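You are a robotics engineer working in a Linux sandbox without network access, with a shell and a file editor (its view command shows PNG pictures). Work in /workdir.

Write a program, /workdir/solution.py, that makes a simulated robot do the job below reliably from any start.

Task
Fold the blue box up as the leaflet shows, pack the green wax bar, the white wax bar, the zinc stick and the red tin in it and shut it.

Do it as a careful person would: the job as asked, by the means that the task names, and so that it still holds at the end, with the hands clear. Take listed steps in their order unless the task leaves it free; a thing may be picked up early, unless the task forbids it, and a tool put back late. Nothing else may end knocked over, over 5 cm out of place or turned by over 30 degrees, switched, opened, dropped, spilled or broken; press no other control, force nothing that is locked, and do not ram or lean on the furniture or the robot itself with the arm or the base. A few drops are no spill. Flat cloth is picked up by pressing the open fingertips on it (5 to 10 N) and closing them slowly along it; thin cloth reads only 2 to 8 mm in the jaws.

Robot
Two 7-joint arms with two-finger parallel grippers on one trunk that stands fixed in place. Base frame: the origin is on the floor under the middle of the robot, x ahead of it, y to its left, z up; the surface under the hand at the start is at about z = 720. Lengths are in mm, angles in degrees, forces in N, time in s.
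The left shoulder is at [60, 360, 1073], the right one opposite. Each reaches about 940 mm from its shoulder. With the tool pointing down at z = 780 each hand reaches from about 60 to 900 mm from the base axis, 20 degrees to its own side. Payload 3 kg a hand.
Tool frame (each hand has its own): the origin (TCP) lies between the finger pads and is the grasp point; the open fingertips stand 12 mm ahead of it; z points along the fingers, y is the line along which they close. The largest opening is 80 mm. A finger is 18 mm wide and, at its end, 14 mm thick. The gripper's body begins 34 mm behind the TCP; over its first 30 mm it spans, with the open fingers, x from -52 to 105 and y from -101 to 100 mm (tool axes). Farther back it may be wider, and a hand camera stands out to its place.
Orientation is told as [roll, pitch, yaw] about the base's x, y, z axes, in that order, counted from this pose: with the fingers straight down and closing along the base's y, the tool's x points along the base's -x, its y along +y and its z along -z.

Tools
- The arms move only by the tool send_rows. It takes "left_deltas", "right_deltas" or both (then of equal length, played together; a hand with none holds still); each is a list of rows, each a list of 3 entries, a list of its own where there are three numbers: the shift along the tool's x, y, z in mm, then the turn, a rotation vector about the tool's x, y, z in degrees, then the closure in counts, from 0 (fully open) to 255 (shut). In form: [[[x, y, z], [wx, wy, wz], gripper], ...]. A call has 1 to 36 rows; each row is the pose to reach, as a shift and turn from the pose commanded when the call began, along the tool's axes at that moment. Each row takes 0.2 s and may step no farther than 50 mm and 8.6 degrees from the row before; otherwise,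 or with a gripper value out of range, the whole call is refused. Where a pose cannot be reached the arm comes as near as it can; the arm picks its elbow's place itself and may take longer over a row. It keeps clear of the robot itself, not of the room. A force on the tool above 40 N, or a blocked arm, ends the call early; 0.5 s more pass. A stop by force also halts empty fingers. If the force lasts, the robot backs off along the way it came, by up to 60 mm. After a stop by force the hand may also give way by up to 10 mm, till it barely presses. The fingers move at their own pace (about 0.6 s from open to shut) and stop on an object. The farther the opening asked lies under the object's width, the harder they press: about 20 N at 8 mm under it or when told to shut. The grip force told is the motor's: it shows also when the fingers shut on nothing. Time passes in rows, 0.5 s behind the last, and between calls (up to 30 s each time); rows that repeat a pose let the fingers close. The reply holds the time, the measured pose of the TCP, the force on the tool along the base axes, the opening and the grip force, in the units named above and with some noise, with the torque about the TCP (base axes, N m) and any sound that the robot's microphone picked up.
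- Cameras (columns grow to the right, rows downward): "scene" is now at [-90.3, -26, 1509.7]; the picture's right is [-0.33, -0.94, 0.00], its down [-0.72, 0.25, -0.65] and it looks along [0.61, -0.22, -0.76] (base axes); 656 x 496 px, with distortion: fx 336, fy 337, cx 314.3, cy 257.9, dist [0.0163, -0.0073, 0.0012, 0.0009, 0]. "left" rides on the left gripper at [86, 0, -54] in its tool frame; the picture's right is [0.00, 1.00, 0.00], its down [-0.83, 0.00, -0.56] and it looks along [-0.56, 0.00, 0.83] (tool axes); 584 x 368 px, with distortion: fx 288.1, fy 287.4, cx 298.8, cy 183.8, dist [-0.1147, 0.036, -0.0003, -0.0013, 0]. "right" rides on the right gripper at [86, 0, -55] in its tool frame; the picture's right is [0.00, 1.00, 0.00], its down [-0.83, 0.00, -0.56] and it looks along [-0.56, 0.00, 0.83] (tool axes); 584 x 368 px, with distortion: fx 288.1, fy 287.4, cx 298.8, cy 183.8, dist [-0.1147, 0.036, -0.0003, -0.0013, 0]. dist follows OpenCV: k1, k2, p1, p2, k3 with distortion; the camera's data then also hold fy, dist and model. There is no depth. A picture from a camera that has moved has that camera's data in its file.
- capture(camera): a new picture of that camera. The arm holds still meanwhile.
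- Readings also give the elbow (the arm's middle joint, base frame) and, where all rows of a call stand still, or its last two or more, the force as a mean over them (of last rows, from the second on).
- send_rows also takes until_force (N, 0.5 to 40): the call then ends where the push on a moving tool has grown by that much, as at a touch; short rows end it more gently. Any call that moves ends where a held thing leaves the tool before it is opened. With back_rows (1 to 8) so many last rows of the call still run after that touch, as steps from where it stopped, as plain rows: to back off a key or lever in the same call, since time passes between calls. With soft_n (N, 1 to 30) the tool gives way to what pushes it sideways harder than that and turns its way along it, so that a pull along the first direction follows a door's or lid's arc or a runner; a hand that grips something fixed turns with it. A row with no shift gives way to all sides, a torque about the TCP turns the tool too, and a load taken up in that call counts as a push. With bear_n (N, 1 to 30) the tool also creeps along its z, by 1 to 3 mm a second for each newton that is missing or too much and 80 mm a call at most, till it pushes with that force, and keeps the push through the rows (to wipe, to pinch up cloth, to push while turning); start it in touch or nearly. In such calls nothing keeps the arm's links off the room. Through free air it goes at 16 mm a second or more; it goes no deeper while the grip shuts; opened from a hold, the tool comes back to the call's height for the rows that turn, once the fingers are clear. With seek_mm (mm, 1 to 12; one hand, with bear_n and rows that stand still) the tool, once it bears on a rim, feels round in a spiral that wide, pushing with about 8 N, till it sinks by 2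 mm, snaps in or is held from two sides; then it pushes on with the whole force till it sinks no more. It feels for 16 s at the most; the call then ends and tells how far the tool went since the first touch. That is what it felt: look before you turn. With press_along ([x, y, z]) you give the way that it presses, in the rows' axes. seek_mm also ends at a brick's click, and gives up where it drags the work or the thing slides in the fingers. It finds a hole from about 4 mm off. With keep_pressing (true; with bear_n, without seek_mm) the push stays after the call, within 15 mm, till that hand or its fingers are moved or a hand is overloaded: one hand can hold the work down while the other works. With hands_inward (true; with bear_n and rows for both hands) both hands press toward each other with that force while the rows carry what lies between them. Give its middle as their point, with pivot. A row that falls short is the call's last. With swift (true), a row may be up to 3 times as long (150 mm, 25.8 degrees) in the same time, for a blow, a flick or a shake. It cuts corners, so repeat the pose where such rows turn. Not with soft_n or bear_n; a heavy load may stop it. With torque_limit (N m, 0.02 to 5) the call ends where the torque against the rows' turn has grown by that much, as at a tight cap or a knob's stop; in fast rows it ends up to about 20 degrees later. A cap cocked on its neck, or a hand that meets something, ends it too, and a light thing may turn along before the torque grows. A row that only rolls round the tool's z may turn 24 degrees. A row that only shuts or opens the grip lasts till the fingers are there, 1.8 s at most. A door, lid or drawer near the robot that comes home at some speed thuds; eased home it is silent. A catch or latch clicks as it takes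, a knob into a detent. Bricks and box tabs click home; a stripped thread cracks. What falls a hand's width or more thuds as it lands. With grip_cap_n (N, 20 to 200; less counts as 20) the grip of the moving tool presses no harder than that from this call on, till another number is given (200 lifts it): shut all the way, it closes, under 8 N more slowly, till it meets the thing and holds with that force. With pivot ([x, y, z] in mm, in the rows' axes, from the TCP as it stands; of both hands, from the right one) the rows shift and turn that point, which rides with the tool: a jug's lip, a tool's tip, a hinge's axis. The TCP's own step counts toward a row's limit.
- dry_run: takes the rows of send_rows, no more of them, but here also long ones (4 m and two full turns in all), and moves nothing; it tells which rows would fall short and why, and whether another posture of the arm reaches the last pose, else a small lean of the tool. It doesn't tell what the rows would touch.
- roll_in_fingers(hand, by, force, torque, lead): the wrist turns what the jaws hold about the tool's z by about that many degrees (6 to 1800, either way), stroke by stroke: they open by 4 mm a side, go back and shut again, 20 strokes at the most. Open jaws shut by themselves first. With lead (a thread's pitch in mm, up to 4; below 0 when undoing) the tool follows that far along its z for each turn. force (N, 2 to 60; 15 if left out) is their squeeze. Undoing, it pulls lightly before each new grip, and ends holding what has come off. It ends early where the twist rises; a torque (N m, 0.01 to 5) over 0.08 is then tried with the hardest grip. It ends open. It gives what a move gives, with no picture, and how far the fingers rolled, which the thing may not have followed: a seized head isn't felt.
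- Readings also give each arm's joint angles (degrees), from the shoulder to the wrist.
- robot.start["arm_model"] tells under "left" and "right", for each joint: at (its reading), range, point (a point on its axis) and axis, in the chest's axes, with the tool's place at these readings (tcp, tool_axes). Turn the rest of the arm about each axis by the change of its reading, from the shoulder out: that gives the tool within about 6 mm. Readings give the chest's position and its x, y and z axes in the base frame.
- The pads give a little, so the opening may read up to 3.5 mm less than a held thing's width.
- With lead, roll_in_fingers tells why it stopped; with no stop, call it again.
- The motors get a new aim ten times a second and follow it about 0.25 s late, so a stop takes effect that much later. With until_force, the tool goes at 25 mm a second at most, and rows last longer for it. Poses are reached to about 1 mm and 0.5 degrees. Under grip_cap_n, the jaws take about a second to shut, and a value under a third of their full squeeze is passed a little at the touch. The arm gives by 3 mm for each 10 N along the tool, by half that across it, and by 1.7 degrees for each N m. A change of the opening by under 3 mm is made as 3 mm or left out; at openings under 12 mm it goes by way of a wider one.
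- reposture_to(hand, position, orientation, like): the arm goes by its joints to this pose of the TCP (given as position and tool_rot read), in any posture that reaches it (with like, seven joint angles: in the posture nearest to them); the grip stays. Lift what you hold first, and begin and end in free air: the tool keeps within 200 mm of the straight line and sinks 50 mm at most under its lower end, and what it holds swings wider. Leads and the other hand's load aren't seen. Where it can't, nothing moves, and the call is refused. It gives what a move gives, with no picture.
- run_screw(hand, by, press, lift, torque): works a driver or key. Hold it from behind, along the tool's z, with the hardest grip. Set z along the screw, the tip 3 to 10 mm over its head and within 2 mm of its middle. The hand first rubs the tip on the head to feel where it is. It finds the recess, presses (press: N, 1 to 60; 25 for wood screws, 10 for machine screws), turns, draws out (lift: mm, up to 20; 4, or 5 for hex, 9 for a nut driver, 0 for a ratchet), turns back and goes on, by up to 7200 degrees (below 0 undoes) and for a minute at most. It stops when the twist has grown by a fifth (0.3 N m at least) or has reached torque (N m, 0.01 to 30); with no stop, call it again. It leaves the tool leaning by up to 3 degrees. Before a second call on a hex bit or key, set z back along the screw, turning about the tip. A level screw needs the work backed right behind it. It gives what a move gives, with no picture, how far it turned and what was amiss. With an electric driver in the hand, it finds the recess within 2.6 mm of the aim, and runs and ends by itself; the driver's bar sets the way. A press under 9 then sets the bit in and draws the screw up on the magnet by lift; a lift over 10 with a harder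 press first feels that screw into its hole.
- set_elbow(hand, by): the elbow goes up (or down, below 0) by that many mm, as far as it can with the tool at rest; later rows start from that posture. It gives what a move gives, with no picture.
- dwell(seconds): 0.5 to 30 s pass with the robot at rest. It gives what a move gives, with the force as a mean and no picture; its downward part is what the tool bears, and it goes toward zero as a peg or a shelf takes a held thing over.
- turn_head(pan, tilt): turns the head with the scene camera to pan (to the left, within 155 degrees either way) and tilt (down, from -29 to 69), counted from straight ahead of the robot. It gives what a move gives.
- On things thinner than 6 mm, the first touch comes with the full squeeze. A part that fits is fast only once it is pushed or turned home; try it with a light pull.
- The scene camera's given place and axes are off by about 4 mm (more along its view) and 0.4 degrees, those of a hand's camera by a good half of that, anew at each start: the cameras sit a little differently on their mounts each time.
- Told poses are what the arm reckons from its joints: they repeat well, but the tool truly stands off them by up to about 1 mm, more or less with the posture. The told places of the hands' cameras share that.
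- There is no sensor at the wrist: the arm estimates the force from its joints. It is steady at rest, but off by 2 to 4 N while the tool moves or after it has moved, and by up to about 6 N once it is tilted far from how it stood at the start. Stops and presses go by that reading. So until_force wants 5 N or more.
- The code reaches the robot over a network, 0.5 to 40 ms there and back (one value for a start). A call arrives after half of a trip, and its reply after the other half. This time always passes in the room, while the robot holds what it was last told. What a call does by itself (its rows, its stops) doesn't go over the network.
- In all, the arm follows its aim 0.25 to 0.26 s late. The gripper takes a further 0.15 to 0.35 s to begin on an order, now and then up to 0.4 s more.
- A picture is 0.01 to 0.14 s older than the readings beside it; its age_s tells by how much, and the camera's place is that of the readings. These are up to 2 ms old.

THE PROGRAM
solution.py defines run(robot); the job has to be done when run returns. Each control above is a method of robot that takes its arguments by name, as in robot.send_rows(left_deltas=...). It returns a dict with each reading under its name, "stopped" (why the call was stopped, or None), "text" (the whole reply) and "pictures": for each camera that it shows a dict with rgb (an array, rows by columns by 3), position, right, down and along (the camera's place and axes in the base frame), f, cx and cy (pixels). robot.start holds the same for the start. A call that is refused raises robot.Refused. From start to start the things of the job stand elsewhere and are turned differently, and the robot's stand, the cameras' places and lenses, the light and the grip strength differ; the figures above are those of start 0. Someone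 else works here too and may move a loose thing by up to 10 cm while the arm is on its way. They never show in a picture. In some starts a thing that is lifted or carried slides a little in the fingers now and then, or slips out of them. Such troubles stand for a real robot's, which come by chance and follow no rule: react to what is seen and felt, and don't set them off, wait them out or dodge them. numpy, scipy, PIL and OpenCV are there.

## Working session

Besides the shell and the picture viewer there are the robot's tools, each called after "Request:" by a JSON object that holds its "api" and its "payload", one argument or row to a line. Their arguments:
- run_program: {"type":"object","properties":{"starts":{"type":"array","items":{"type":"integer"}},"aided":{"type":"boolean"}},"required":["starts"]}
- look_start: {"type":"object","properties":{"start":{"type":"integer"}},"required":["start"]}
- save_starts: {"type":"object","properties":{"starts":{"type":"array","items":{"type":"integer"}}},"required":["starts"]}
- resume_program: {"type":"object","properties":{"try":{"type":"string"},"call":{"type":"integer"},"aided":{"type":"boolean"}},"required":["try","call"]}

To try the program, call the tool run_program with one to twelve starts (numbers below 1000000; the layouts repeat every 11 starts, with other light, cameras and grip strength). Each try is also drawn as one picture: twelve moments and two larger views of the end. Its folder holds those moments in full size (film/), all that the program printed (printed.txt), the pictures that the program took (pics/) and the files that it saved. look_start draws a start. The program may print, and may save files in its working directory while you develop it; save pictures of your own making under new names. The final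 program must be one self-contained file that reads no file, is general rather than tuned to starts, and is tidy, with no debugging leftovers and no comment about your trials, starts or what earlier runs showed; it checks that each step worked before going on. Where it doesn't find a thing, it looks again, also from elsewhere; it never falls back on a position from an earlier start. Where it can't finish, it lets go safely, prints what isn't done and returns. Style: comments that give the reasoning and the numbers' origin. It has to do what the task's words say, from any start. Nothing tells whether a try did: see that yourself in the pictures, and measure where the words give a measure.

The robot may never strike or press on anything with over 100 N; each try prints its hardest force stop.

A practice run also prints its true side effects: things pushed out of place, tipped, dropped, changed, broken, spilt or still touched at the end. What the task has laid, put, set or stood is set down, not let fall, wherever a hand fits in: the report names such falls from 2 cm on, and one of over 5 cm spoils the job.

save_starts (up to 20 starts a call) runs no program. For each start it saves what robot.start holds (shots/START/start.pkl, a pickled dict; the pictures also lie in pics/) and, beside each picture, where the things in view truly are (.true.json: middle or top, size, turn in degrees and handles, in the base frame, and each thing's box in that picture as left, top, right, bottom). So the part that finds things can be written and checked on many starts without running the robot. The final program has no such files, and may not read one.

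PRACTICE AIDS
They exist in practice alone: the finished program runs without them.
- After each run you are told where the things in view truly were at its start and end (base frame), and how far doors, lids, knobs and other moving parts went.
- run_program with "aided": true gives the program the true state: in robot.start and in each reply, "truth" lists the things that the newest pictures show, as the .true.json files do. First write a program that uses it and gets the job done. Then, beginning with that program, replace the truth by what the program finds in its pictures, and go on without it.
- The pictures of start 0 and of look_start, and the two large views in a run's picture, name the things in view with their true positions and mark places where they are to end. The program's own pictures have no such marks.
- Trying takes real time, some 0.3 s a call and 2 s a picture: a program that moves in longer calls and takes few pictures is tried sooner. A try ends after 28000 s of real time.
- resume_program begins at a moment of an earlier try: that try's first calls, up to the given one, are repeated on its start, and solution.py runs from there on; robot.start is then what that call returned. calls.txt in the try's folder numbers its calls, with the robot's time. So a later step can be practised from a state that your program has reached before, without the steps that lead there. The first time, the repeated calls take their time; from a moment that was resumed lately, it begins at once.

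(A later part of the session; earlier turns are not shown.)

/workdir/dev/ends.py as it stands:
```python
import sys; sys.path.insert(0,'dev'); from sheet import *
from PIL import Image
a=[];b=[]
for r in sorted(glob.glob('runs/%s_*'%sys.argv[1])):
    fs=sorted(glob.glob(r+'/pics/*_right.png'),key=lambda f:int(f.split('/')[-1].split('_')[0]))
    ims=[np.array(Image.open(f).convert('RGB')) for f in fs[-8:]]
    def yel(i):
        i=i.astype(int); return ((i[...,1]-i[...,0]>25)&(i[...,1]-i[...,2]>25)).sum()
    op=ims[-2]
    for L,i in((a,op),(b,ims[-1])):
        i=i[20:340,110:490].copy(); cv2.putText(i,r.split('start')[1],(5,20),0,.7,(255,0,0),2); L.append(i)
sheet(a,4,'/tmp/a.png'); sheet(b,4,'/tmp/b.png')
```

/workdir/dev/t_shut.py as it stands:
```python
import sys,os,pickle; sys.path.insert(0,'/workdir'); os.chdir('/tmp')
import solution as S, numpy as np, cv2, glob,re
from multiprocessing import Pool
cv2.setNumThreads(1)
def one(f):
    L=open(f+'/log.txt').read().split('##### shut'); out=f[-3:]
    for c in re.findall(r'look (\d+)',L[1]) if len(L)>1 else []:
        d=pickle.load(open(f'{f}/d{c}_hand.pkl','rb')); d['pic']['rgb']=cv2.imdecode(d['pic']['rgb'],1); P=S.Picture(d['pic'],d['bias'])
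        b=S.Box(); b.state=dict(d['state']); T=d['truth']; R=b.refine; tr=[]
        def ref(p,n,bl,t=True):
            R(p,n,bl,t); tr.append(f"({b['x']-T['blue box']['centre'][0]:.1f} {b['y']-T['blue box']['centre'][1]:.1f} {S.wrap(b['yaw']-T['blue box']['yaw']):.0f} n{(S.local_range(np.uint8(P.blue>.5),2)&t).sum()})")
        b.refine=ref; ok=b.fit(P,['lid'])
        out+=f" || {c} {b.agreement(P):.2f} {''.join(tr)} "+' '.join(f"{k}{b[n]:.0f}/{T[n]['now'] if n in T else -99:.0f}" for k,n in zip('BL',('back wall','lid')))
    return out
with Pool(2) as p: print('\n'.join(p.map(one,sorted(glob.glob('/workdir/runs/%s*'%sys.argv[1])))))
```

```bash
cd /workdir; cp -r src dev/src_142; sed -n '/##### shut/,$p' runs/142_start283/log.txt | cut -c1-220 | grep -v "^  File\|^    [a-z]*[ (.]\|\^\^\|~~" | tail -14; grep -B4 -A4 "passed its limit" runs/142_start287/log.txt | cut -c1-200 | head -14; grep "^station" runs/142_start287/log.txt; python3 dev/hf.py 142 | cut -d'|' -f1,3,4; python3 dev/t_shut.py 142; for s in runs/142*; do echo -n "${s: -3}: "; sed -n '/##### raise the back/,$p' $s/log.txt | grep "^look" | awk '{printf "%s ",substr($3,4)}'; grep -c "out of reach" $s/log.txt; done
```

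```text
    shut78 686 r -22 159 131 F 1 0 1 w80  L8
    shut106 687 r -22 93 126 F 0 1 3 w80  B91 L16
    shut135 688 r -22 59 89 F 0 -1 4 w80  L44
    shut164 689 r -22 45 52 F 1 -0 6 w80  L73
    171 693 r -22 41 48 F 1 2 4 w80  B87 L84
    180 696 r -22 36 42 F 1 -2 4 w80 [545 -209 -171] BEl89 L94 fl86
look 702 a0.29 ERR[-1.2 13.7 -0.1] B86 L97 |  BEr89
look 704 a0.00 ERR[127.  604.   34.6] L91 | 
look 706 a0.03 ERR[289.2  87.4  66.9] | 
look 711 a0.00 ERR[886.  -80.   84.6] B0 L0 | 
Traceback (most recent call last):
<run_path>.GiveUp: the box does not look as it should

look 44 a0.91 | 
look 47 a0.92 | 
== the left side folded up t81
== the box to where both arms reach it t81
   ! 53 row 20 (right): the force passed its limit at 40 N
look 58 a0.90 | [525 -342 -145]
== the box to where both arms reach it t104
    towed 64 r -3 -57 16 F -1 4 9 w76 [506 -242 -179]
look 70 a0.88 | 
station [[495.0, -130.0, 182.0], [505.0, -130.0, 182.0], [510.0, -240.0, 182.0], [520.0, -230.0, 194.0]] bias [-2.   1.7 -1.2] head error [ 2.4 -2.8  0. ]
275 r  | yaw 1.4/2.0 lid dx -6.6/-7.9 W113 | yaw 0.8/1.0 lid dx -4.1/-5.0 W159 grip 0 0 0 1 2 2 2 2 3
275 l  | yaw -1.1/-2.0 lid dx 4.9/7.0 W118 | yaw -0.8/-2.0 lid dx 3.6/7.0 W159 grip 0 0 1 1 1 2 2 2 3
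279 r  | yaw 1.3/2.0 lid dx -5.5/-7.7 W116 | yaw 0.4/2.0 lid dx -2.1/-7.0 W160 grip 0 0 1 1 3 3 3 3 3 3 3 1 2
279 l  | yaw -1.2/-2.0 lid dx 5.4/7.6 W117 | yaw -0.6/-2.0 lid dx 3.4/9.7 W161 grip 0 0 1 3 2 2 2 2 1 1 3 2 2 3 2
280 r  | yaw 1.2/3.0 lid dx -6.2/-12.8 W104 | yaw 0.5/4.0 lid dx -3.0/-16.8 W151 grip 0 0 0 12 1 1 0 2 3 2 5
280 l  | yaw -1.2/-2.0 lid dx 5.1/8.1 W117 | yaw -0.9/-2.0 lid dx 3.9/7.1 W157 grip 0 1 1 1 2 2 1 2 3
281 r  | yaw 0.6/1.0 lid dx -2.6/-3.9 W116 | yaw 0.5/1.0 lid dx -2.4/-4.0 W159 grip 0 0 1 1 1 2 1 3 3 2 2
281 l  | yaw -0.4/0.0 lid dx 1.6/0.0 W121 | yaw -0.6/-1.0 lid dx 1.9/4.7 W160 grip 0 0 1 1 1 1 1 2 2 2 3 2 2 2 3
283 r  | yaw 1.1/1.0 lid dx -5.3/-4.8 W118 | yaw 0.3/2.0 lid dx -3.0/-13.4 W151 grip 0 0 6 1 0 0 1 1 1 2 0 2 3 4 4
283 l  | yaw -0.3/-1.0 lid dx 1.3/2.9 W121 | yaw -0.6/-2.0 lid dx 2.8/6.4 W161 grip 0 0 1 1 1 1 3 2 2 3 2 2 1 1 2
285 r  | yaw 0.4/0.0 lid dx -1.9/-1.0 W117 | yaw 0.3/0.0 lid dx -1.6/-1.0 W157 grip 0 0 1 2 2 2 2 2 2
285 r  | yaw 0.1/0.0 lid dx -0.4/0.0 W119 | yaw 0.0/0.0 lid dx -0.3/0.0 W158 grip 0 0 0 1 1 0 1 2 2
285 r  | yaw 0.0/0.0 lid dx 0.0/0.0 W119 | yaw -0.0/0.0 lid dx 0.2/0.0 W158 grip 0 0 0 1 1 1 2 1 2
285 l  | yaw -0.2/0.0 lid dx 0.8/1.0 W121 | yaw -0.2/-1.0 lid dx 0.7/3.9 W158 grip 0 0 0 8 2 2 2 2 2 2 2
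285 l  | yaw -0.1/0.0 lid dx 0.2/0.0 W118 | yaw -0.1/0.0 lid dx 0.1/0.0 W159 grip 0 0 0 0 1 1 1 1 3
287 r  | yaw 1.5/2.0 lid dx -7.7/-9.6 W114 | yaw 0.6/2.0 lid dx -4.4/-8.7 W159 grip 0 0 1 2 3 3 3 2 1 2 3
287 l  | yaw -0.1/0.0 lid dx 0.5/0.0 W117 | yaw -0.2/-1.0 lid dx 1.0/3.8 W158 grip 0 0 7 1 1 1 1 1 1 2 2 2 3
288 r  | yaw 1.0/5.0 lid dx -7.1/-20.7 W88 | yaw 0.2/4.0 lid dx -3.4/-16.0 W47 grip 0 0 0 0 0 0 0 0 0 1 0
288 r  | yaw 1.5/4.0 lid dx -7.5/-16.3 W105 | yaw 0.5/3.0 lid dx -3.4/-13.7 W154 grip 0 0 1 8 3 3 3 2 2 2 3 2 2 2 3
288 l  | yaw -0.6/0.0 lid dx 2.4/1.0 W122 | yaw -0.5/0.0 lid dx 2.1/1.0 W160 grip 0 0 1 1 2 2 1 2 2
288 l  | yaw -0.1/0.0 lid dx 0.3/0.2 W120 | yaw 0.0/0.0 lid dx -0.0/0.2 W160 grip 0 0 0 1 0 0 1 1 2
289 r  | yaw 1.3/3.0 lid dx -6.7/-11.8 W109 | yaw 0.4/3.0 lid dx -3.1/-12.0 W155 grip 0 0 1 4 2 2 3 4 3 2 1 2 3
289 l  | yaw -1.3/-1.0 lid dx 5.5/4.3 W117 | yaw -0.8/-1.0 lid dx 3.7/4.3 W159 grip 0 0 1 3 1 2 2 2 2
293 r  | yaw 0.9/4.0 lid dx -5.5/-15.9 W94 | yaw 0.4/4.0 lid dx -3.2/-14.9 W105 grip 1 0 1 6 13 18 17 17 16
293 r  | yaw 0.7/0.0 lid dx -3.2/-1.0 W116 | yaw 0.3/0.0 lid dx -1.9/-1.0 W159 grip 0 0 1 0 1 1 1 2 2 2 2
293 l  | yaw -1.0/-2.0 lid dx 4.6/8.0 W114 | yaw -0.6/-2.0 lid dx 3.0/6.9 W159 grip 0 0 2 1 1 1 1 2 3
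295 r  | yaw 0.4/1.0 lid dx -2.0/-3.8 W116 | yaw 0.2/0.0 lid dx -1.2/-1.0 W159 grip 0 0 1 1 2 1 2 2 3
295 l  | yaw -0.6/-1.0 lid dx 2.8/3.1 W123 | yaw -0.5/-1.0 lid dx 2.2/4.1 W158 grip 0 0 1 0 3 2 2 2 2 2 2
275 || 675 0.95 (3.8 3.2 -1 n303)(0.7 1.2 -0 n2563) B38/44 L8/2 || 698 0.92 (1.5 1.8 0 n309)(1.4 1.6 0 n2163) B86/87 L93/94
279 || 832 0.95 (1.7 1.1 1 n885)(1.0 -1.0 -0 n3519) B42/44 L3/4 || 855 0.93 (0.6 3.3 -1 n851)(0.5 2.0 -1 n2937) B85/87 L94/94
280 || 753 0.53 (4.1 7.0 5 n366)(4.1 4.8 2 n2726) B35/45 L0/4 || 776 0.93 (1.2 -0.5 0 n354)(0.5 0.7 -0 n2308) B87/87 L92/94
281 || 775 0.72 (3.8 6.8 3 n45)(4.3 4.6 1 n2370) B40/45 L2/5 || 798 0.74 (0.3 0.9 1 n63)(0.1 0.8 0 n1912) B87/87 L91/94
283 || 679 0.44 (0.3 9.4 -1 n339)(0.1 6.6 -0 n2664) B28/45 L16/5 || 702 0.29 (-0.5 14.9 -1 n357)(-1.2 13.7 -0 n2181) B86/87 L97/94 || 704 0.00 (127.0 604.0 35 n934)(127.0 604.0 35 n1173) B88/-99 L91/94 || 706 0.03 (291.6 87.3 68 n2727)(289.2 87.4 67 n2764) B87/87 L93/94 || 711 0.00 (886.0 -80.0 85 n1617)(886.0 -80.0 85 n1617) B0/87 L0/94
285 || 807 0.85 (2.2 7.2 2 n17)(1.3 5.2 1 n2166) B47/44 L1/10 || 830 0.74 (1.4 3.1 1 n18)(1.8 2.0 0 n1844) B86/87 L92/94
287 || 805 0.96 (2.7 2.5 0 n513)(1.2 0.5 -0 n2637) B37/44 L14/6 || 828 0.74 (1.5 2.1 0 n522)(1.2 -0.7 -0 n2353) B87/87 L90/93
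288 || 771 0.59 (7.5 7.9 -0 n54)(3.7 6.3 0 n2304) B45/45 L1/7 || 794 0.92 (1.0 4.1 -1 n25)(0.7 1.6 -0 n1876) B84/87 L94/94
289 || 700 0.95 (1.7 4.5 1 n604)(0.8 1.2 0 n2947) B38/45 L13/6 || 723 0.93 (1.0 1.7 0 n643)(0.5 1.5 -0 n2590) B86/87 L93/94
293 || 741 0.58 (-3.3 -6.4 -4 n116)(-2.4 -4.8 -2 n2437) B43/45 L12/8 || 764 0.93 (0.7 -0.1 1 n119)(0.3 -0.1 1 n2024) B87/87 L91/94
295 || 730 0.81 (2.0 3.1 1 n393)(1.1 0.8 -0 n2758) B41/45 L6/5 || 753 0.92 (1.5 1.0 0 n405)(1.0 1.4 0 n2339) B86/87 L93/94
275: 99 99 98 97 96 98 97 97 97 97 97 95 94 95 95 95 95 95 95 96 95 95 92 1
279: 98 99 98 99 98 98 98 99 99 97 98 94 99 99 96 97 96 97 97 97 96 98 96 97 97 98 97 97 97 96 97 93 0
280: 00 00 98 98 99 99 99 99 99 93 99 99 98 98 97 97 97 97 97 98 98 97 97 93 0
281: 99 99 98 98 97 98 97 98 99 92 97 98 94 93 94 94 93 93 93 93 93 93 94 95 74 0
283: 98 97 97 97 97 95 97 97 96 90 96 95 97 98 98 98 97 98 97 97 97 97 98 29 00 03 00 0
285: 99 99 97 97 97 97 97 97 97 90 96 96 97 96 95 93 92 93 95 95 96 95 96 95 94 95 94 74 0
287: 94 96 99 99 97 97 95 98 92 95 98 98 89 90 89 89 97 97 94 94 94 95 95 93 94 95 94 93 94 74 0
288: 99 96 97 97 92 86 93 96 97 97 90 96 96 96 93 94 96 95 96 95 96 96 97 96 96 92 0
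289: 00 99 98 98 97 99 98 99 98 91 99 99 96 96 96 95 96 96 96 96 96 96 95 93 0
293: 00 99 00 99 99 98 99 93 98 99 99 99 93 99 99 97 96 96 96 96 96 97 96 95 96 96 93 0
295: 98 99 99 99 99 97 99 99 99 99 98 98 95 96 95 95 94 95 95 94 95 93 95 92 0
```

```bash
cd /workdir && python3 dev/ends.py 142; ls -la /tmp/a.png /tmp/b.png
```

```text
-rw-r--r-- 1 agent agent 1927763 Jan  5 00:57 /tmp/a.png
-rw-r--r-- 1 agent agent 1846937 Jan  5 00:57 /tmp/b.png
```

View /tmp/b.png

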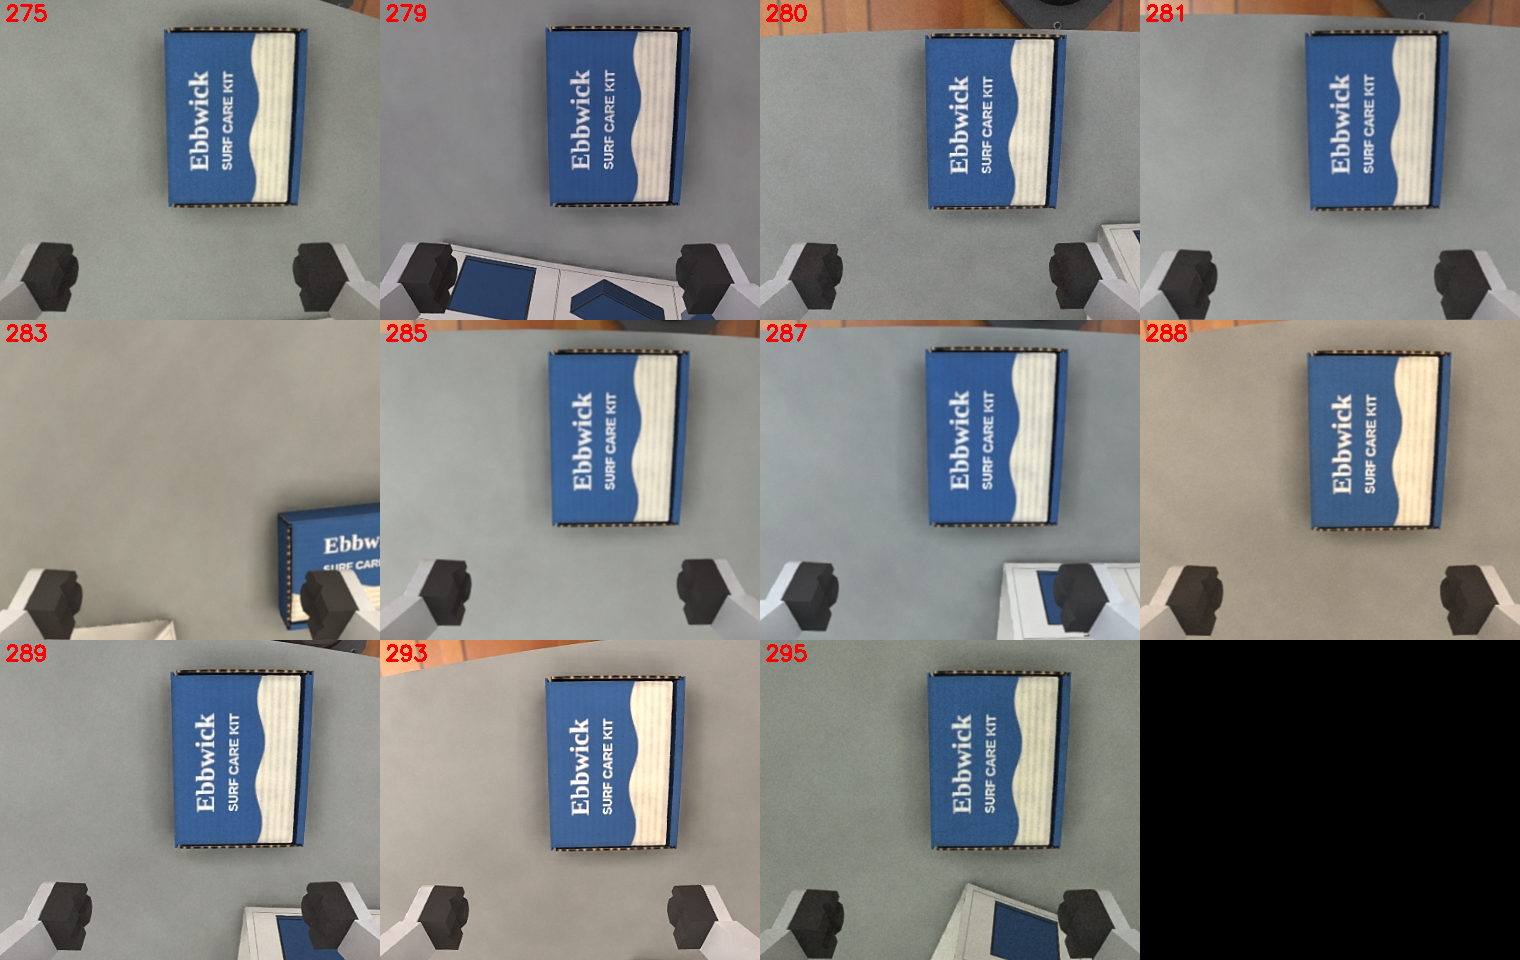

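```bash
cd /workdir && ls src dev | head -80 && cat src/3_vision* | sed -n 1,420p
```

```text
dev:
bars.py
base.py
bite.py
bite2.py
bite3.py
bites.py
build.py
calls.py
cam.py
chain.py
d.sh
dbg.py
drop.sh
ed.py
ends.py
final_108.py
final_112.py
final_113.py
final_123.py
final_125.py
final_126.py
frc.py
geo.py
hf.py
jnt.py
keep
kin.py
last.sh
lid.py
lid_sweep.py
mk.sh
near.py
old5.py
old6.py
prim.py
roll.py
s2.sh
scenes.pkl
sf.sh
sf_b.py
sf_base.py
sf_run.py
sheet.py
short.sh
sol_080.py
sol_081.py
sol_100.py
sol_103.py
sq.py
src_091
src_093
src_105
src_108
src_112
src_113
src_118
src_123
src_125
src_126
src_140
src_141
src_142
t_236.py
t_air.py
t_col.py
t_col2.py
t_col3.py
t_dry.py
t_false.py
t_fit.py
t_gap.py
t_jit.py
t_lid.py
t_meas.py
t_over.py
t_patch.py
t_plan.py
t_plan2.py
t_port.py
# ---------------------------------------------------------------- pictures

class Picture:
    """A camera picture with its colours scaled so that the grey table reads 1, 1, 1."""

    def __init__(self, data, bias=0.0):
        self.data = data
        self.eye = np.array(data["position"], float) + bias
        self.axes = np.array([data["right"], data["down"], data["along"]], float)
        rgb = np.asarray(data["rgb"], np.float32) + 4
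        self.rgb, self.dazzled = rgb / 150, rgb[..., 1] > 254
        self.open = np.ones(rgb.shape[:2], np.float32)  # where no finger is in the way
        well_lit = (rgb.mean(2) > 0.7 * rgb.mean()) & (rgb.mean(2) < 225)
        for _ in range(3):  # under a strong colour cast, little of the table passes at first
            grey = well_lit & (self.rgb.min(2) > 0.72 * self.rgb.max(2))
            if grey.any():
                self.rgb = rgb / np.median(rgb[grey], axis=0)
        red, green, blue = self.shares()
        # The card's blue share tops its red share by 0.3; teal cloth has as much green as blue.
        self.blue = ramp(blue - red, 0.05, 0.21) * ramp(blue - green, 0.02, 0.05)

    def shares(self):
        return np.moveaxis(self.rgb / self.rgb.sum(2, keepdims=True), 2, 0)

    def project(self, points):
        d = (points - self.eye) @ self.axes.T
        x, y = np.moveaxis(np.clip(d[..., :2] / np.maximum(d[..., 2:], 1), -2, 2), -1, 0)
        k1, k2, p1, p2, k3 = self.data["dist"]
        r2 = x * x + y * y
        k = 1 + r2 * (k1 + r2 * (k2 + r2 * k3))
        u = x * k + 2 * p1 * x * y + p2 * (r2 + 2 * x * x)
        v = y * k + p1 * (r2 + 2 * y * y) + 2 * p2 * x * y
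        return np.stack([self.data["f"] * u + self.data["cx"],
                         self.data["fy"] * v + self.data["cy"]], axis=-1)

    def paint_over(self, points):
        """Black out what those points enclose."""
        hull = cv2.convexHull(np.int32(self.project(points)))
        cv2.fillConvexPoly(self.rgb, hull, (0.1,) * 3)
        cv2.fillConvexPoly(self.open, hull, 0)

    def sample(self, image, points):
        """The image's values where those points show, and 0 outside the picture."""
        u, v = np.moveaxis(self.project(points), -1, 0)
        return map_coordinates(image.astype(np.float32, copy=False), [v, u], order=1)


def ramp(value, low, high):
    return np.clip((value - low) / (high - low), 0, 1)


def local_range(image, size):
    return cv2.morphologyEx(image, cv2.MORPH_GRADIENT, np.ones((size, size)))


# Maps of the table top cover all that lies in front of the robot.
CELL, CORNER = 3.0, np.array([150.0, -1150.0])
GRID = np.stack(np.meshgrid(np.arange(CORNER[0], 1650, CELL), np.arange(CORNER[1], 750, CELL),
                            [TABLE], indexing="ij"), axis=-1)[:, :, 0]


def stamp(polygons, shape, corner):
    """A map that is 1 inside those convex polygons."""
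    image = np.zeros(shape, np.float32)
    for polygon in polygons:
        cells = (polygon[:, :2] - corner)[:, ::-1] / CELL
        cv2.fillConvexPoly(image, np.round(16 * cells).astype(np.int32), 1, shift=4)
    return image


def best_match(evidence, template_at, yaws, region=1):
    """The score, x, y and yaw at which a turned template suits a map best."""
    found = []
    for yaw in yaws:
        score = cv2.filter2D(evidence, -1, template_at(yaw), borderType=cv2.BORDER_CONSTANT)
        score *= region
        cell = np.unravel_index(score.argmax(), score.shape)
        found.append((score[cell], *GRID[cell][:2], float(yaw)))
    return max(found)


# ---------------------------------------------------------------- the box

CARD = 3.0  # the creases lie at half of this thickness
HALF_X, HALF_Y, WALL, LID = 91.5, 69.0, 39.0, 128.0


class Panel:
    """A panel of the flat blank: its outline runs along its crease and out from it."""

    def __init__(self, parent, hinge, out, outline, along=X):
        self.parent, self.hinge, self.out = parent, np.array([*hinge, CARD / 2]), out
        self.width = max(w for _, w in outline)
        self.outline = np.array([self.hinge + s * along + w * out for s, w in outline])


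def even(*half):
    return [*half, *((-s, w) for s, w in reversed(half))]


# The blank as measured in pictures of it lying flat.
SIDES = {"left": -1, "right": 1}
PANELS = {
    "floor": Panel(None, (0, -HALF_Y), Y, even((HALF_X, 0), (HALF_X, 2 * HALF_Y))),
    "front wall": Panel("floor", (0, -HALF_Y), -Y, even((92.5, 0), (92.5, WALL))),
    "wall top": Panel("front wall", (0, -108), -Y, even((89, 0), (89, 7))),
    "inner wall": Panel("wall top", (0, -115), -Y, even((89, 0), (86.5, 37))),
    "back wall": Panel("floor", (0, HALF_Y), Y, even((92.5, 0), (92.5, WALL))),
    "lid": Panel("back wall", (0, 108), Y, even((87, 0), (87, LID))),
    "lid flap": Panel("lid", (0, 236), Y, even((82, 0), (70, 30))),
}
for _side, _x in SIDES.items():
    PANELS[f"{_side} side"] = Panel("floor", (_x * HALF_X, 0), _x * X,
                                    even((66.5, 0), (66.5, WALL)), Y)
    PANELS[f"{_side} tab"] = Panel("inner wall", (_x * 50, -152), -Y, even((18, 0), (18, 3)))
    PANELS[f"{_side} lid wing"] = Panel("lid", (_x * 87, 108), _x * X, [
        (5, 0), (9, 10), (18, 19), (41, 31), (110, 31), (121, 0)], Y)
    for _end, _y, _w in (("front", -1, 50), ("back", 1, 46)):
        PANELS[f"{_side} {_end} ear"] = Panel(f"{_side} side", (_x * HALF_X, _y * 66.5), _y * Y, [
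            (3.5, 0), (3.5, _w), (25, _w), (37.5, _w - 15), (37.5, 0)], _x * X)

# Creases that bend together, with the shapes they pass through from flat to finished.
# Once it has stood upright, the back wall rests at 45 degrees under the lid's weight.
OPEN = [*((k, 0) for k in range(0, 45, 3)), *((45, k) for k in range(0, 25, 2))]
SHAPES = {
    "front wall": (("front wall", "wall top", "inner wall"),
                   [(0, 0, 0), (0, 1, 8), (0, 3, 19), (12, 8, 28), (28, 18, 38), (42, 35, 45),
                    (54, 52, 55), (68, 62, 62), (89, 85, 96)]),
    "back wall": (("back wall", "lid"), OPEN),
    "lid": (("back wall", "lid"),
            [*OPEN, *((45, k) for k in range(27, 48, 3)), *((k, k + 3) for k in range(46, 90, 2))]),
}
EARS = [name for name in PANELS if name.endswith("ear")]


class Box:
    """What is known of the box: x, y, z, yaw and the angle of each crease."""

    def __init__(self):
        self.state = dict.fromkeys(["x", "y", "z", "yaw", *PANELS], 0.0)

    def __getitem__(self, name):
        return self.state[name]

    @property
    def axes(self):
        return rot(Z, self["yaw"])

    def at(self, x, y, z=0.0):
        """A point of the box frame in the base frame."""
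        return [self["x"], self["y"], TABLE + self["z"]] + self.axes @ [x, y, z]

    def sheets(self):
        """Each panel's outline and normal in the base frame."""
        frames = {None: (self.axes, self.at(0, 0))}
        for name, panel in PANELS.items():
            R, origin = frames[panel.parent]
            bend = rot([panel.out[1], -panel.out[0], 0], self[name])
            R, origin = frames[name] = R @ bend, origin + R @ (panel.hinge - bend @ panel.hinge)
            yield origin + panel.outline @ R.T, R[:, 2]

    def render(self, picture):
        """Where the picture should be blue: on the card's faces, but not on its cut edges."""
        fine, (rows, columns), layers = 3, picture.blue.shape, []
        for name, (outline, normal) in zip(PANELS, self.sheets()):
            half = normal * CARD / 2 * np.sign(normal @ (picture.eye - outline[0]))
            pixels = picture.project(np.vstack([outline + half, outline - half]))
            pixels = np.round(16 * ((pixels + 0.5) * fine - 0.5)).astype(np.int32)
            level = round((outline[:, 2].mean() - TABLE - self["z"]) / 18)
            rim = 255 if name in ("front wall", "wall top", "back wall", "lid") else 0  # creases
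            layers += [(level, rim, cv2.convexHull(pixels)), (level, 255, pixels[:len(outline)])]
        image = np.zeros((rows * fine, columns * fine), np.uint8)
        for _, shade, pixels in sorted(layers, key=lambda layer: layer[:2]):
            cv2.fillConvexPoly(image, pixels, shade, shift=4)
        return cv2.resize(image, (columns, rows), interpolation=cv2.INTER_AREA) / np.float32(255)

    def render_with(self, picture, name, value):
        kept, self.state[name] = self[name], value
        image = self.render(picture)
        self.state[name] = kept
        return image

    def search(self, picture, spread):
        """Find the box anywhere in the picture, turned by up to that much from its last yaw."""
        rays = [outline - picture.eye for outline, _ in self.sheets()]
        eye = picture.eye - self.at(0, 0, CARD)
        plan = [eye - ray * eye[2] / ray[:, 2:] for ray in rays]  # as it shows against the table

        def template(turn):
            return stamp([p @ rot(Z, turn).T for p in plan], (191, 191), -95 * CELL)

        evidence = picture.sample(1.6 * picture.blue - 0.6, GRID + CARD * Z)
        _, x, y, turn = best_match(evidence, template, np.arange(-spread, spread + 1, 5))
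        self.state.update(x=x, y=y, yaw=self["yaw"] + turn)

    def scan(self, picture, name):
        """Try a crease in every shape it can rest in; tell which pixels that can change."""
        angles = np.arange(-6.0, 112, 2)
        if name in EARS:  # they are straight until their side is bent far in, which splays them
            angles = np.arange(-44.0, 112, 2) if self[PANELS[name].parent] > 70 else np.zeros(1)
        names, shapes = SHAPES.get(name, ([name], angles[:, None]))
        images = []
        for shape in shapes:
            self.state.update(zip(names, shape))
            images.append(self.render(picture))
        best = np.argmin([(picture.open * (image - picture.blue) ** 2).sum() for image in images])
        self.state.update(zip(names, shapes[best]))
        return cv2.dilate(np.ptp(images, axis=0), np.ones((15, 15))) > 0.5

    def refine(self, picture, names, blurs, trusted=True):
        """Gauss-Newton on the blurred edges; those that a hand hides show no edge to pull at."""
        for blur in blurs:
            def soft(image):
                return cv2.GaussianBlur(image, (0, 0), blur)

            seen, drawn = soft(picture.blue), soft(self.render(picture))
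            near = (seen > 0.04) & (seen < 0.96) & trusted
            miss = (seen - drawn)[near]
            weight = np.clip(1 - (miss / 0.8) ** 2, 0, 1)
            slope = np.array([
                soft(self.render_with(picture, name, self[name] + 0.7)
                     - self.render_with(picture, name, self[name] - 0.7))[near] / 1.4
                for name in names]) * weight
            damping = 0.02 * np.eye(len(names))
            for name, change in zip(names, np.linalg.solve(slope @ slope.T + damping,
                                                           slope @ (miss * weight))):
                self.state[name] += np.clip(change, -3 * blur, 3 * blur)

    def fit(self, picture, bent):
        """Fit pose and angles, and tell whether that came off; bent creases may be anywhere."""
        unsure = np.any([self.scan(picture, name) for name in bent], axis=0)
        self.refine(picture, ["x", "y", "yaw"], (8, 8, 6, 4, 3, 2, 2), ~unsure)
        for name in bent:
            self.scan(picture, name)
        # Creases that barely change the outline are not followed all the time.
        loose = [name for name in PANELS if name in bent or abs(self[name]) > 10
                 and not name.endswith(("ear", "top", "inner wall", "lid"))]
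        self.refine(picture, ["x", "y", "yaw", *loose], (2, 1.5, 1, 1))
        return self.agreement(picture) > 0.62  # the shut lid's print hides a quarter

    def agreement(self, picture):
        """The share of the expected edges that show within 2 pixels."""
        drawn = local_range(np.uint8(self.render(picture) > 0.5), 2)
        seen = local_range(np.uint8(picture.blue > 0.5), 5)
        return (drawn & seen).sum() / max(drawn.sum(), 200)


# ---------------------------------------------------------------- the four things

class Thing:
    """A thing to pack: its size, its colour, and where and how it was seen to lie."""

    def __init__(self, name, size, colour):
        self.name, self.flat, self.colour = name, np.array(size, float), colour
        self.size = self.flat  # length, width and height as it lies now
        self.radius = size[0] / 2 if self.round else norm(self.size[:2]) / 2
        self.place, self.yaw = None, 0.0
        self.trail = ()  # where it was carried last, in case it fell on the way
        self.upset = False  # after a mishap, any of its faces may be up
        self.misses = 0  # grips that failed or slipped since it was last set down

    @property
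    def round(self):
        return self.size[0] == self.size[1]

    @property
    def standing(self):
        return self.size[2] > self.flat[2] + 5

    def rim(self, yaw, grow=0.0):
        """Points around the top, counted from its middle and pushed out by that much."""
        angles = np.arange(0, 360, 4)
        rays = np.stack([cos(angles), sin(angles), 0 * angles], axis=1)
        if not self.round:
            rays /= abs(rays).max(axis=1, keepdims=True)
        return rays * (self.size / 2 + grow) @ rot(Z, yaw).T

    def own_colour(self, picture):
        red, green, blue = picture.shares()
        # On the wax, green leads by 0.06; a third of that is left where it dazzles the camera.
        greenish = ramp((green - np.maximum(red, blue)) * (1 + 2 * picture.dazzled), 0.015, 0.05)
        if self.colour == "green":
            return greenish
        if self.colour == "yellow":
            # This reads 0.12, or 0.08 where a lamp bleaches it; wood and green wax stay under 0.03.
            return ramp(green - blue - abs(red - green), 0.025, 0.075)
        if self.colour == "red":  # the wooden floor is yellower
            return ramp(red - green, 0.1, 0.22) * ramp(green - blue, 0.1, 0.07)
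        # White is what is lighter than the table within 100 mm of it.
        light = picture.rgb.min(2)
        window = 2 * min(int(100 * picture.data["f"] / (picture.eye[2] - TABLE)), 100) + 1
        grey = np.float32((light > 0.8 * picture.rgb.max(2)) & (abs(light - 1.05) < 0.35))
        wide = (2 * window,) * 2  # where colour hides the table, the grey farther out stands in
        ground = np.where(grey, light, cv2.blur(light * grey, wide) / cv2.blur(grey + 1e-3, wide))
        ground = cv2.medianBlur(np.uint8(np.clip(100 * ground, 85, 255)), window)
        untinted = ramp(green - blue, 0.05, 0.03) * (1 - greenish)
        return ramp(100 * light / ground, 1.08, 1.25) * untinted

    def spot(self, picture, table, region, size=None):
        """Look for it in that region of the table; tell whether it is there."""
        def template(yaw):
            # Twice the weight on the surround keeps a corner of something larger from scoring.
            top, gap, outer = (stamp([self.rim(yaw, grow)], (51, 51), -25 * CELL)
                               for grow in (0, 9, 18))
            return top / top.sum() - 2 * (outer - gap) / (outer - gap).sum()

        self.size = self.flat if size is None else size
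        level = GRID + (self.size[2] - 10) * Z
        # Each top has print near its middle, which a bright patch of table has not.
        light = picture.sample(cv2.blur(picture.rgb.mean(2), (2, 2)), level)
        marked = (local_range(light, 9) > 0.15) | self.upset
        evidence = picture.sample(self.own_colour(picture), level) * (table.edge > 0)
        score, x, y, yaw = best_match(evidence, template, [0] if self.round else range(0, 180, 15),
                                      region & (table.edge > 0) & marked)
        self.score = score  # DEV
        # A carton scores about 0.6. The tin's label hides two thirds of its red, and is white.
        least = {"red": 0.18, "white": 0.32}.get(self.colour, 0.24)
        if picture.eye[2] > TABLE + 500:  # what the head camera finds is checked from close by
            least *= 0.7
        if score > least:
            self.place, self.yaw = np.array([x, y, TABLE]), yaw
        return score > least

    def measure(self, picture, table):
        """Fit the outline of the top's coloured part in a picture from close above.

        A carton's printed face has a wavy navy band along one edge, which hardly shows
        against the box. It is a little greener, and that helps to tell which edge it
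        lies along. The other faces are plain.
        """
        red, green, blue = picture.shares()
        top = ramp(red - blue, 0.03, 0.2) if self.colour == "red" else self.own_colour(picture)
        navy = picture.blue * ramp(green - 0.6 * red - 0.4 * blue, 0, 0.025)
        band = np.linspace([-0.45, -0.4, 0], [0.45, -0.4, 0], 60) * self.flat

        def mean(image, points, pose):
            middle = np.array([*pose[:2], TABLE + self.size[2]])
            return picture.sample(image, middle + points @ rot(Z, pose[2]).T).mean(axis=-1)

        def fitted(turn, banded):
            pose = np.array([*self.place[:2], self.yaw + turn])
            for spread in (8, 3):
                grows = spread * np.array([-1, -0.6, -0.2, 0.2, 0.6, 1])
                rims = np.array([self.rim(0, grow) for grow in grows])
                if banded:
                    wave = self.size[1] * (0.04 * cos(500 * rims[..., 0] / self.size[0]) - 0.27)
                    rims[..., 1] = np.maximum(rims[..., 1], wave - grows[:, None])
                found = minimize(lambda pose: np.sign(grows) @ mean(top, rims, pose), pose,
                                 method="Nelder-Mead", options={
                                     "initial_simplex": pose + spread / 2 * np.eye(4, 3),
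                                     "xatol": 0.1, "fatol": 1})
                pose = found.x
            # A small face also fits the end of a larger one, so it has to fit better.
            misfit = found.fun + 0.01 * self.size[2] - 0.5 * banded * mean(navy, band, pose)
            return misfit, pose, self.size

        fits = [fitted(turn, not self.round) for turn in (0, 180)]
        if self.upset:
            near = norm(GRID - self.place) < 40
            fits += [fitted(0, False) for axes in ([0, 1, 2], [0, 2, 1], [1, 2, 0])
                     if self.spot(picture, table, near, self.flat[axes])]
        self.fits = " ".join("%.2f" % -fit[0] for fit in fits)  # DEV
        _, (x, y, self.yaw), self.size = min(fits, key=lambda fit: fit[0])
        self.place = np.array([x, y, TABLE])
```

```bash
cd /workdir && cat dev/t_shut.py && cat dev/build.py && cat dev/ed.py
```

```text
import sys,os,pickle; sys.path.insert(0,'/workdir'); os.chdir('/tmp')
import solution as S, numpy as np, cv2, glob,re
from multiprocessing import Pool
cv2.setNumThreads(1)
def one(f):
    L=open(f+'/log.txt').read().split('##### shut'); out=f[-3:]
    for c in re.findall(r'look (\d+)',L[1]) if len(L)>1 else []:
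        d=pickle.load(open(f'{f}/d{c}_hand.pkl','rb')); d['pic']['rgb']=cv2.imdecode(d['pic']['rgb'],1); P=S.Picture(d['pic'],d['bias'])
        b=S.Box(); b.state=dict(d['state']); T=d['truth']; R=b.refine; tr=[]
        def ref(p,n,bl,t=True):
            R(p,n,bl,t); tr.append(f"({b['x']-T['blue box']['centre'][0]:.1f} {b['y']-T['blue box']['centre'][1]:.1f} {S.wrap(b['yaw']-T['blue box']['yaw']):.0f} n{(S.local_range(np.uint8(P.blue>.5),2)&t).sum()})")
        b.refine=ref; ok=b.fit(P,['lid'])
        out+=f" || {c} {b.agreement(P):.2f} {''.join(tr)} "+' '.join(f"{k}{b[n]:.0f}/{T[n]['now'] if n in T else -99:.0f}" for k,n in zip('BL',('back wall','lid')))
    return out
with Pool(2) as p: print('\n'.join(p.map(one,sorted(glob.glob('/workdir/runs/%s*'%sys.argv[1])))))
"""build.py final | build.py [stop=N] [from=RUN:CALL] [extra=file]"""
import sys,glob,base64,py_compile,os
os.chdir('/workdir'); o=dict(a.split('=') for a in sys.argv[1:] if '=' in a)
s=''.join(open(f).read() for f in sorted(glob.glob('src/[0-9]*.py')))
if 'final' in sys.argv: s=''.join(l for l in s.splitlines(True) if not l.rstrip().endswith('# DEV'))
else:
    st=None
    if 'from' in o:
        r,c=o['from'].split(':'); d=glob.glob('runs/%s*'%r)[0]; st=[base64.b64encode(open(d+'/'+f,'rb').read()) for f in('c%03d.pkl'%int(c),'table.z')]; print(d)
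    s+=open('dev/dbg.py').read()+'SHIFT=%s\nSTOP=%s\nSTATE=%r\n'%(o.get('shift',0),o.get('stop',0),st)+(open(o['extra']).read() if 'extra' in o else '')
open('solution.py','w').write(s); py_compile.compile('solution.py',doraise=True); print(len(s.splitlines()),'lines')
def sub(f,*pairs):
    import glob; f=glob.glob('/workdir/src/%s*.py'%f)[0] if isinstance(f,int) else f
    s=open(f).read()
    for a,b in zip(pairs[::2],pairs[1::2]):
        assert a in s,a; s=s.replace(a,b)
    open(f,'w').write(s)
def span(f,a,b,new):
    import glob; f=glob.glob('/workdir/src/%s*.py'%f)[0] if isinstance(f,int) else f
    s=open(f).read(); i=s.index(a); j=s.index(b,i) if b else len(s); open(f,'w').write(s[:i]+new+s[j:])
```

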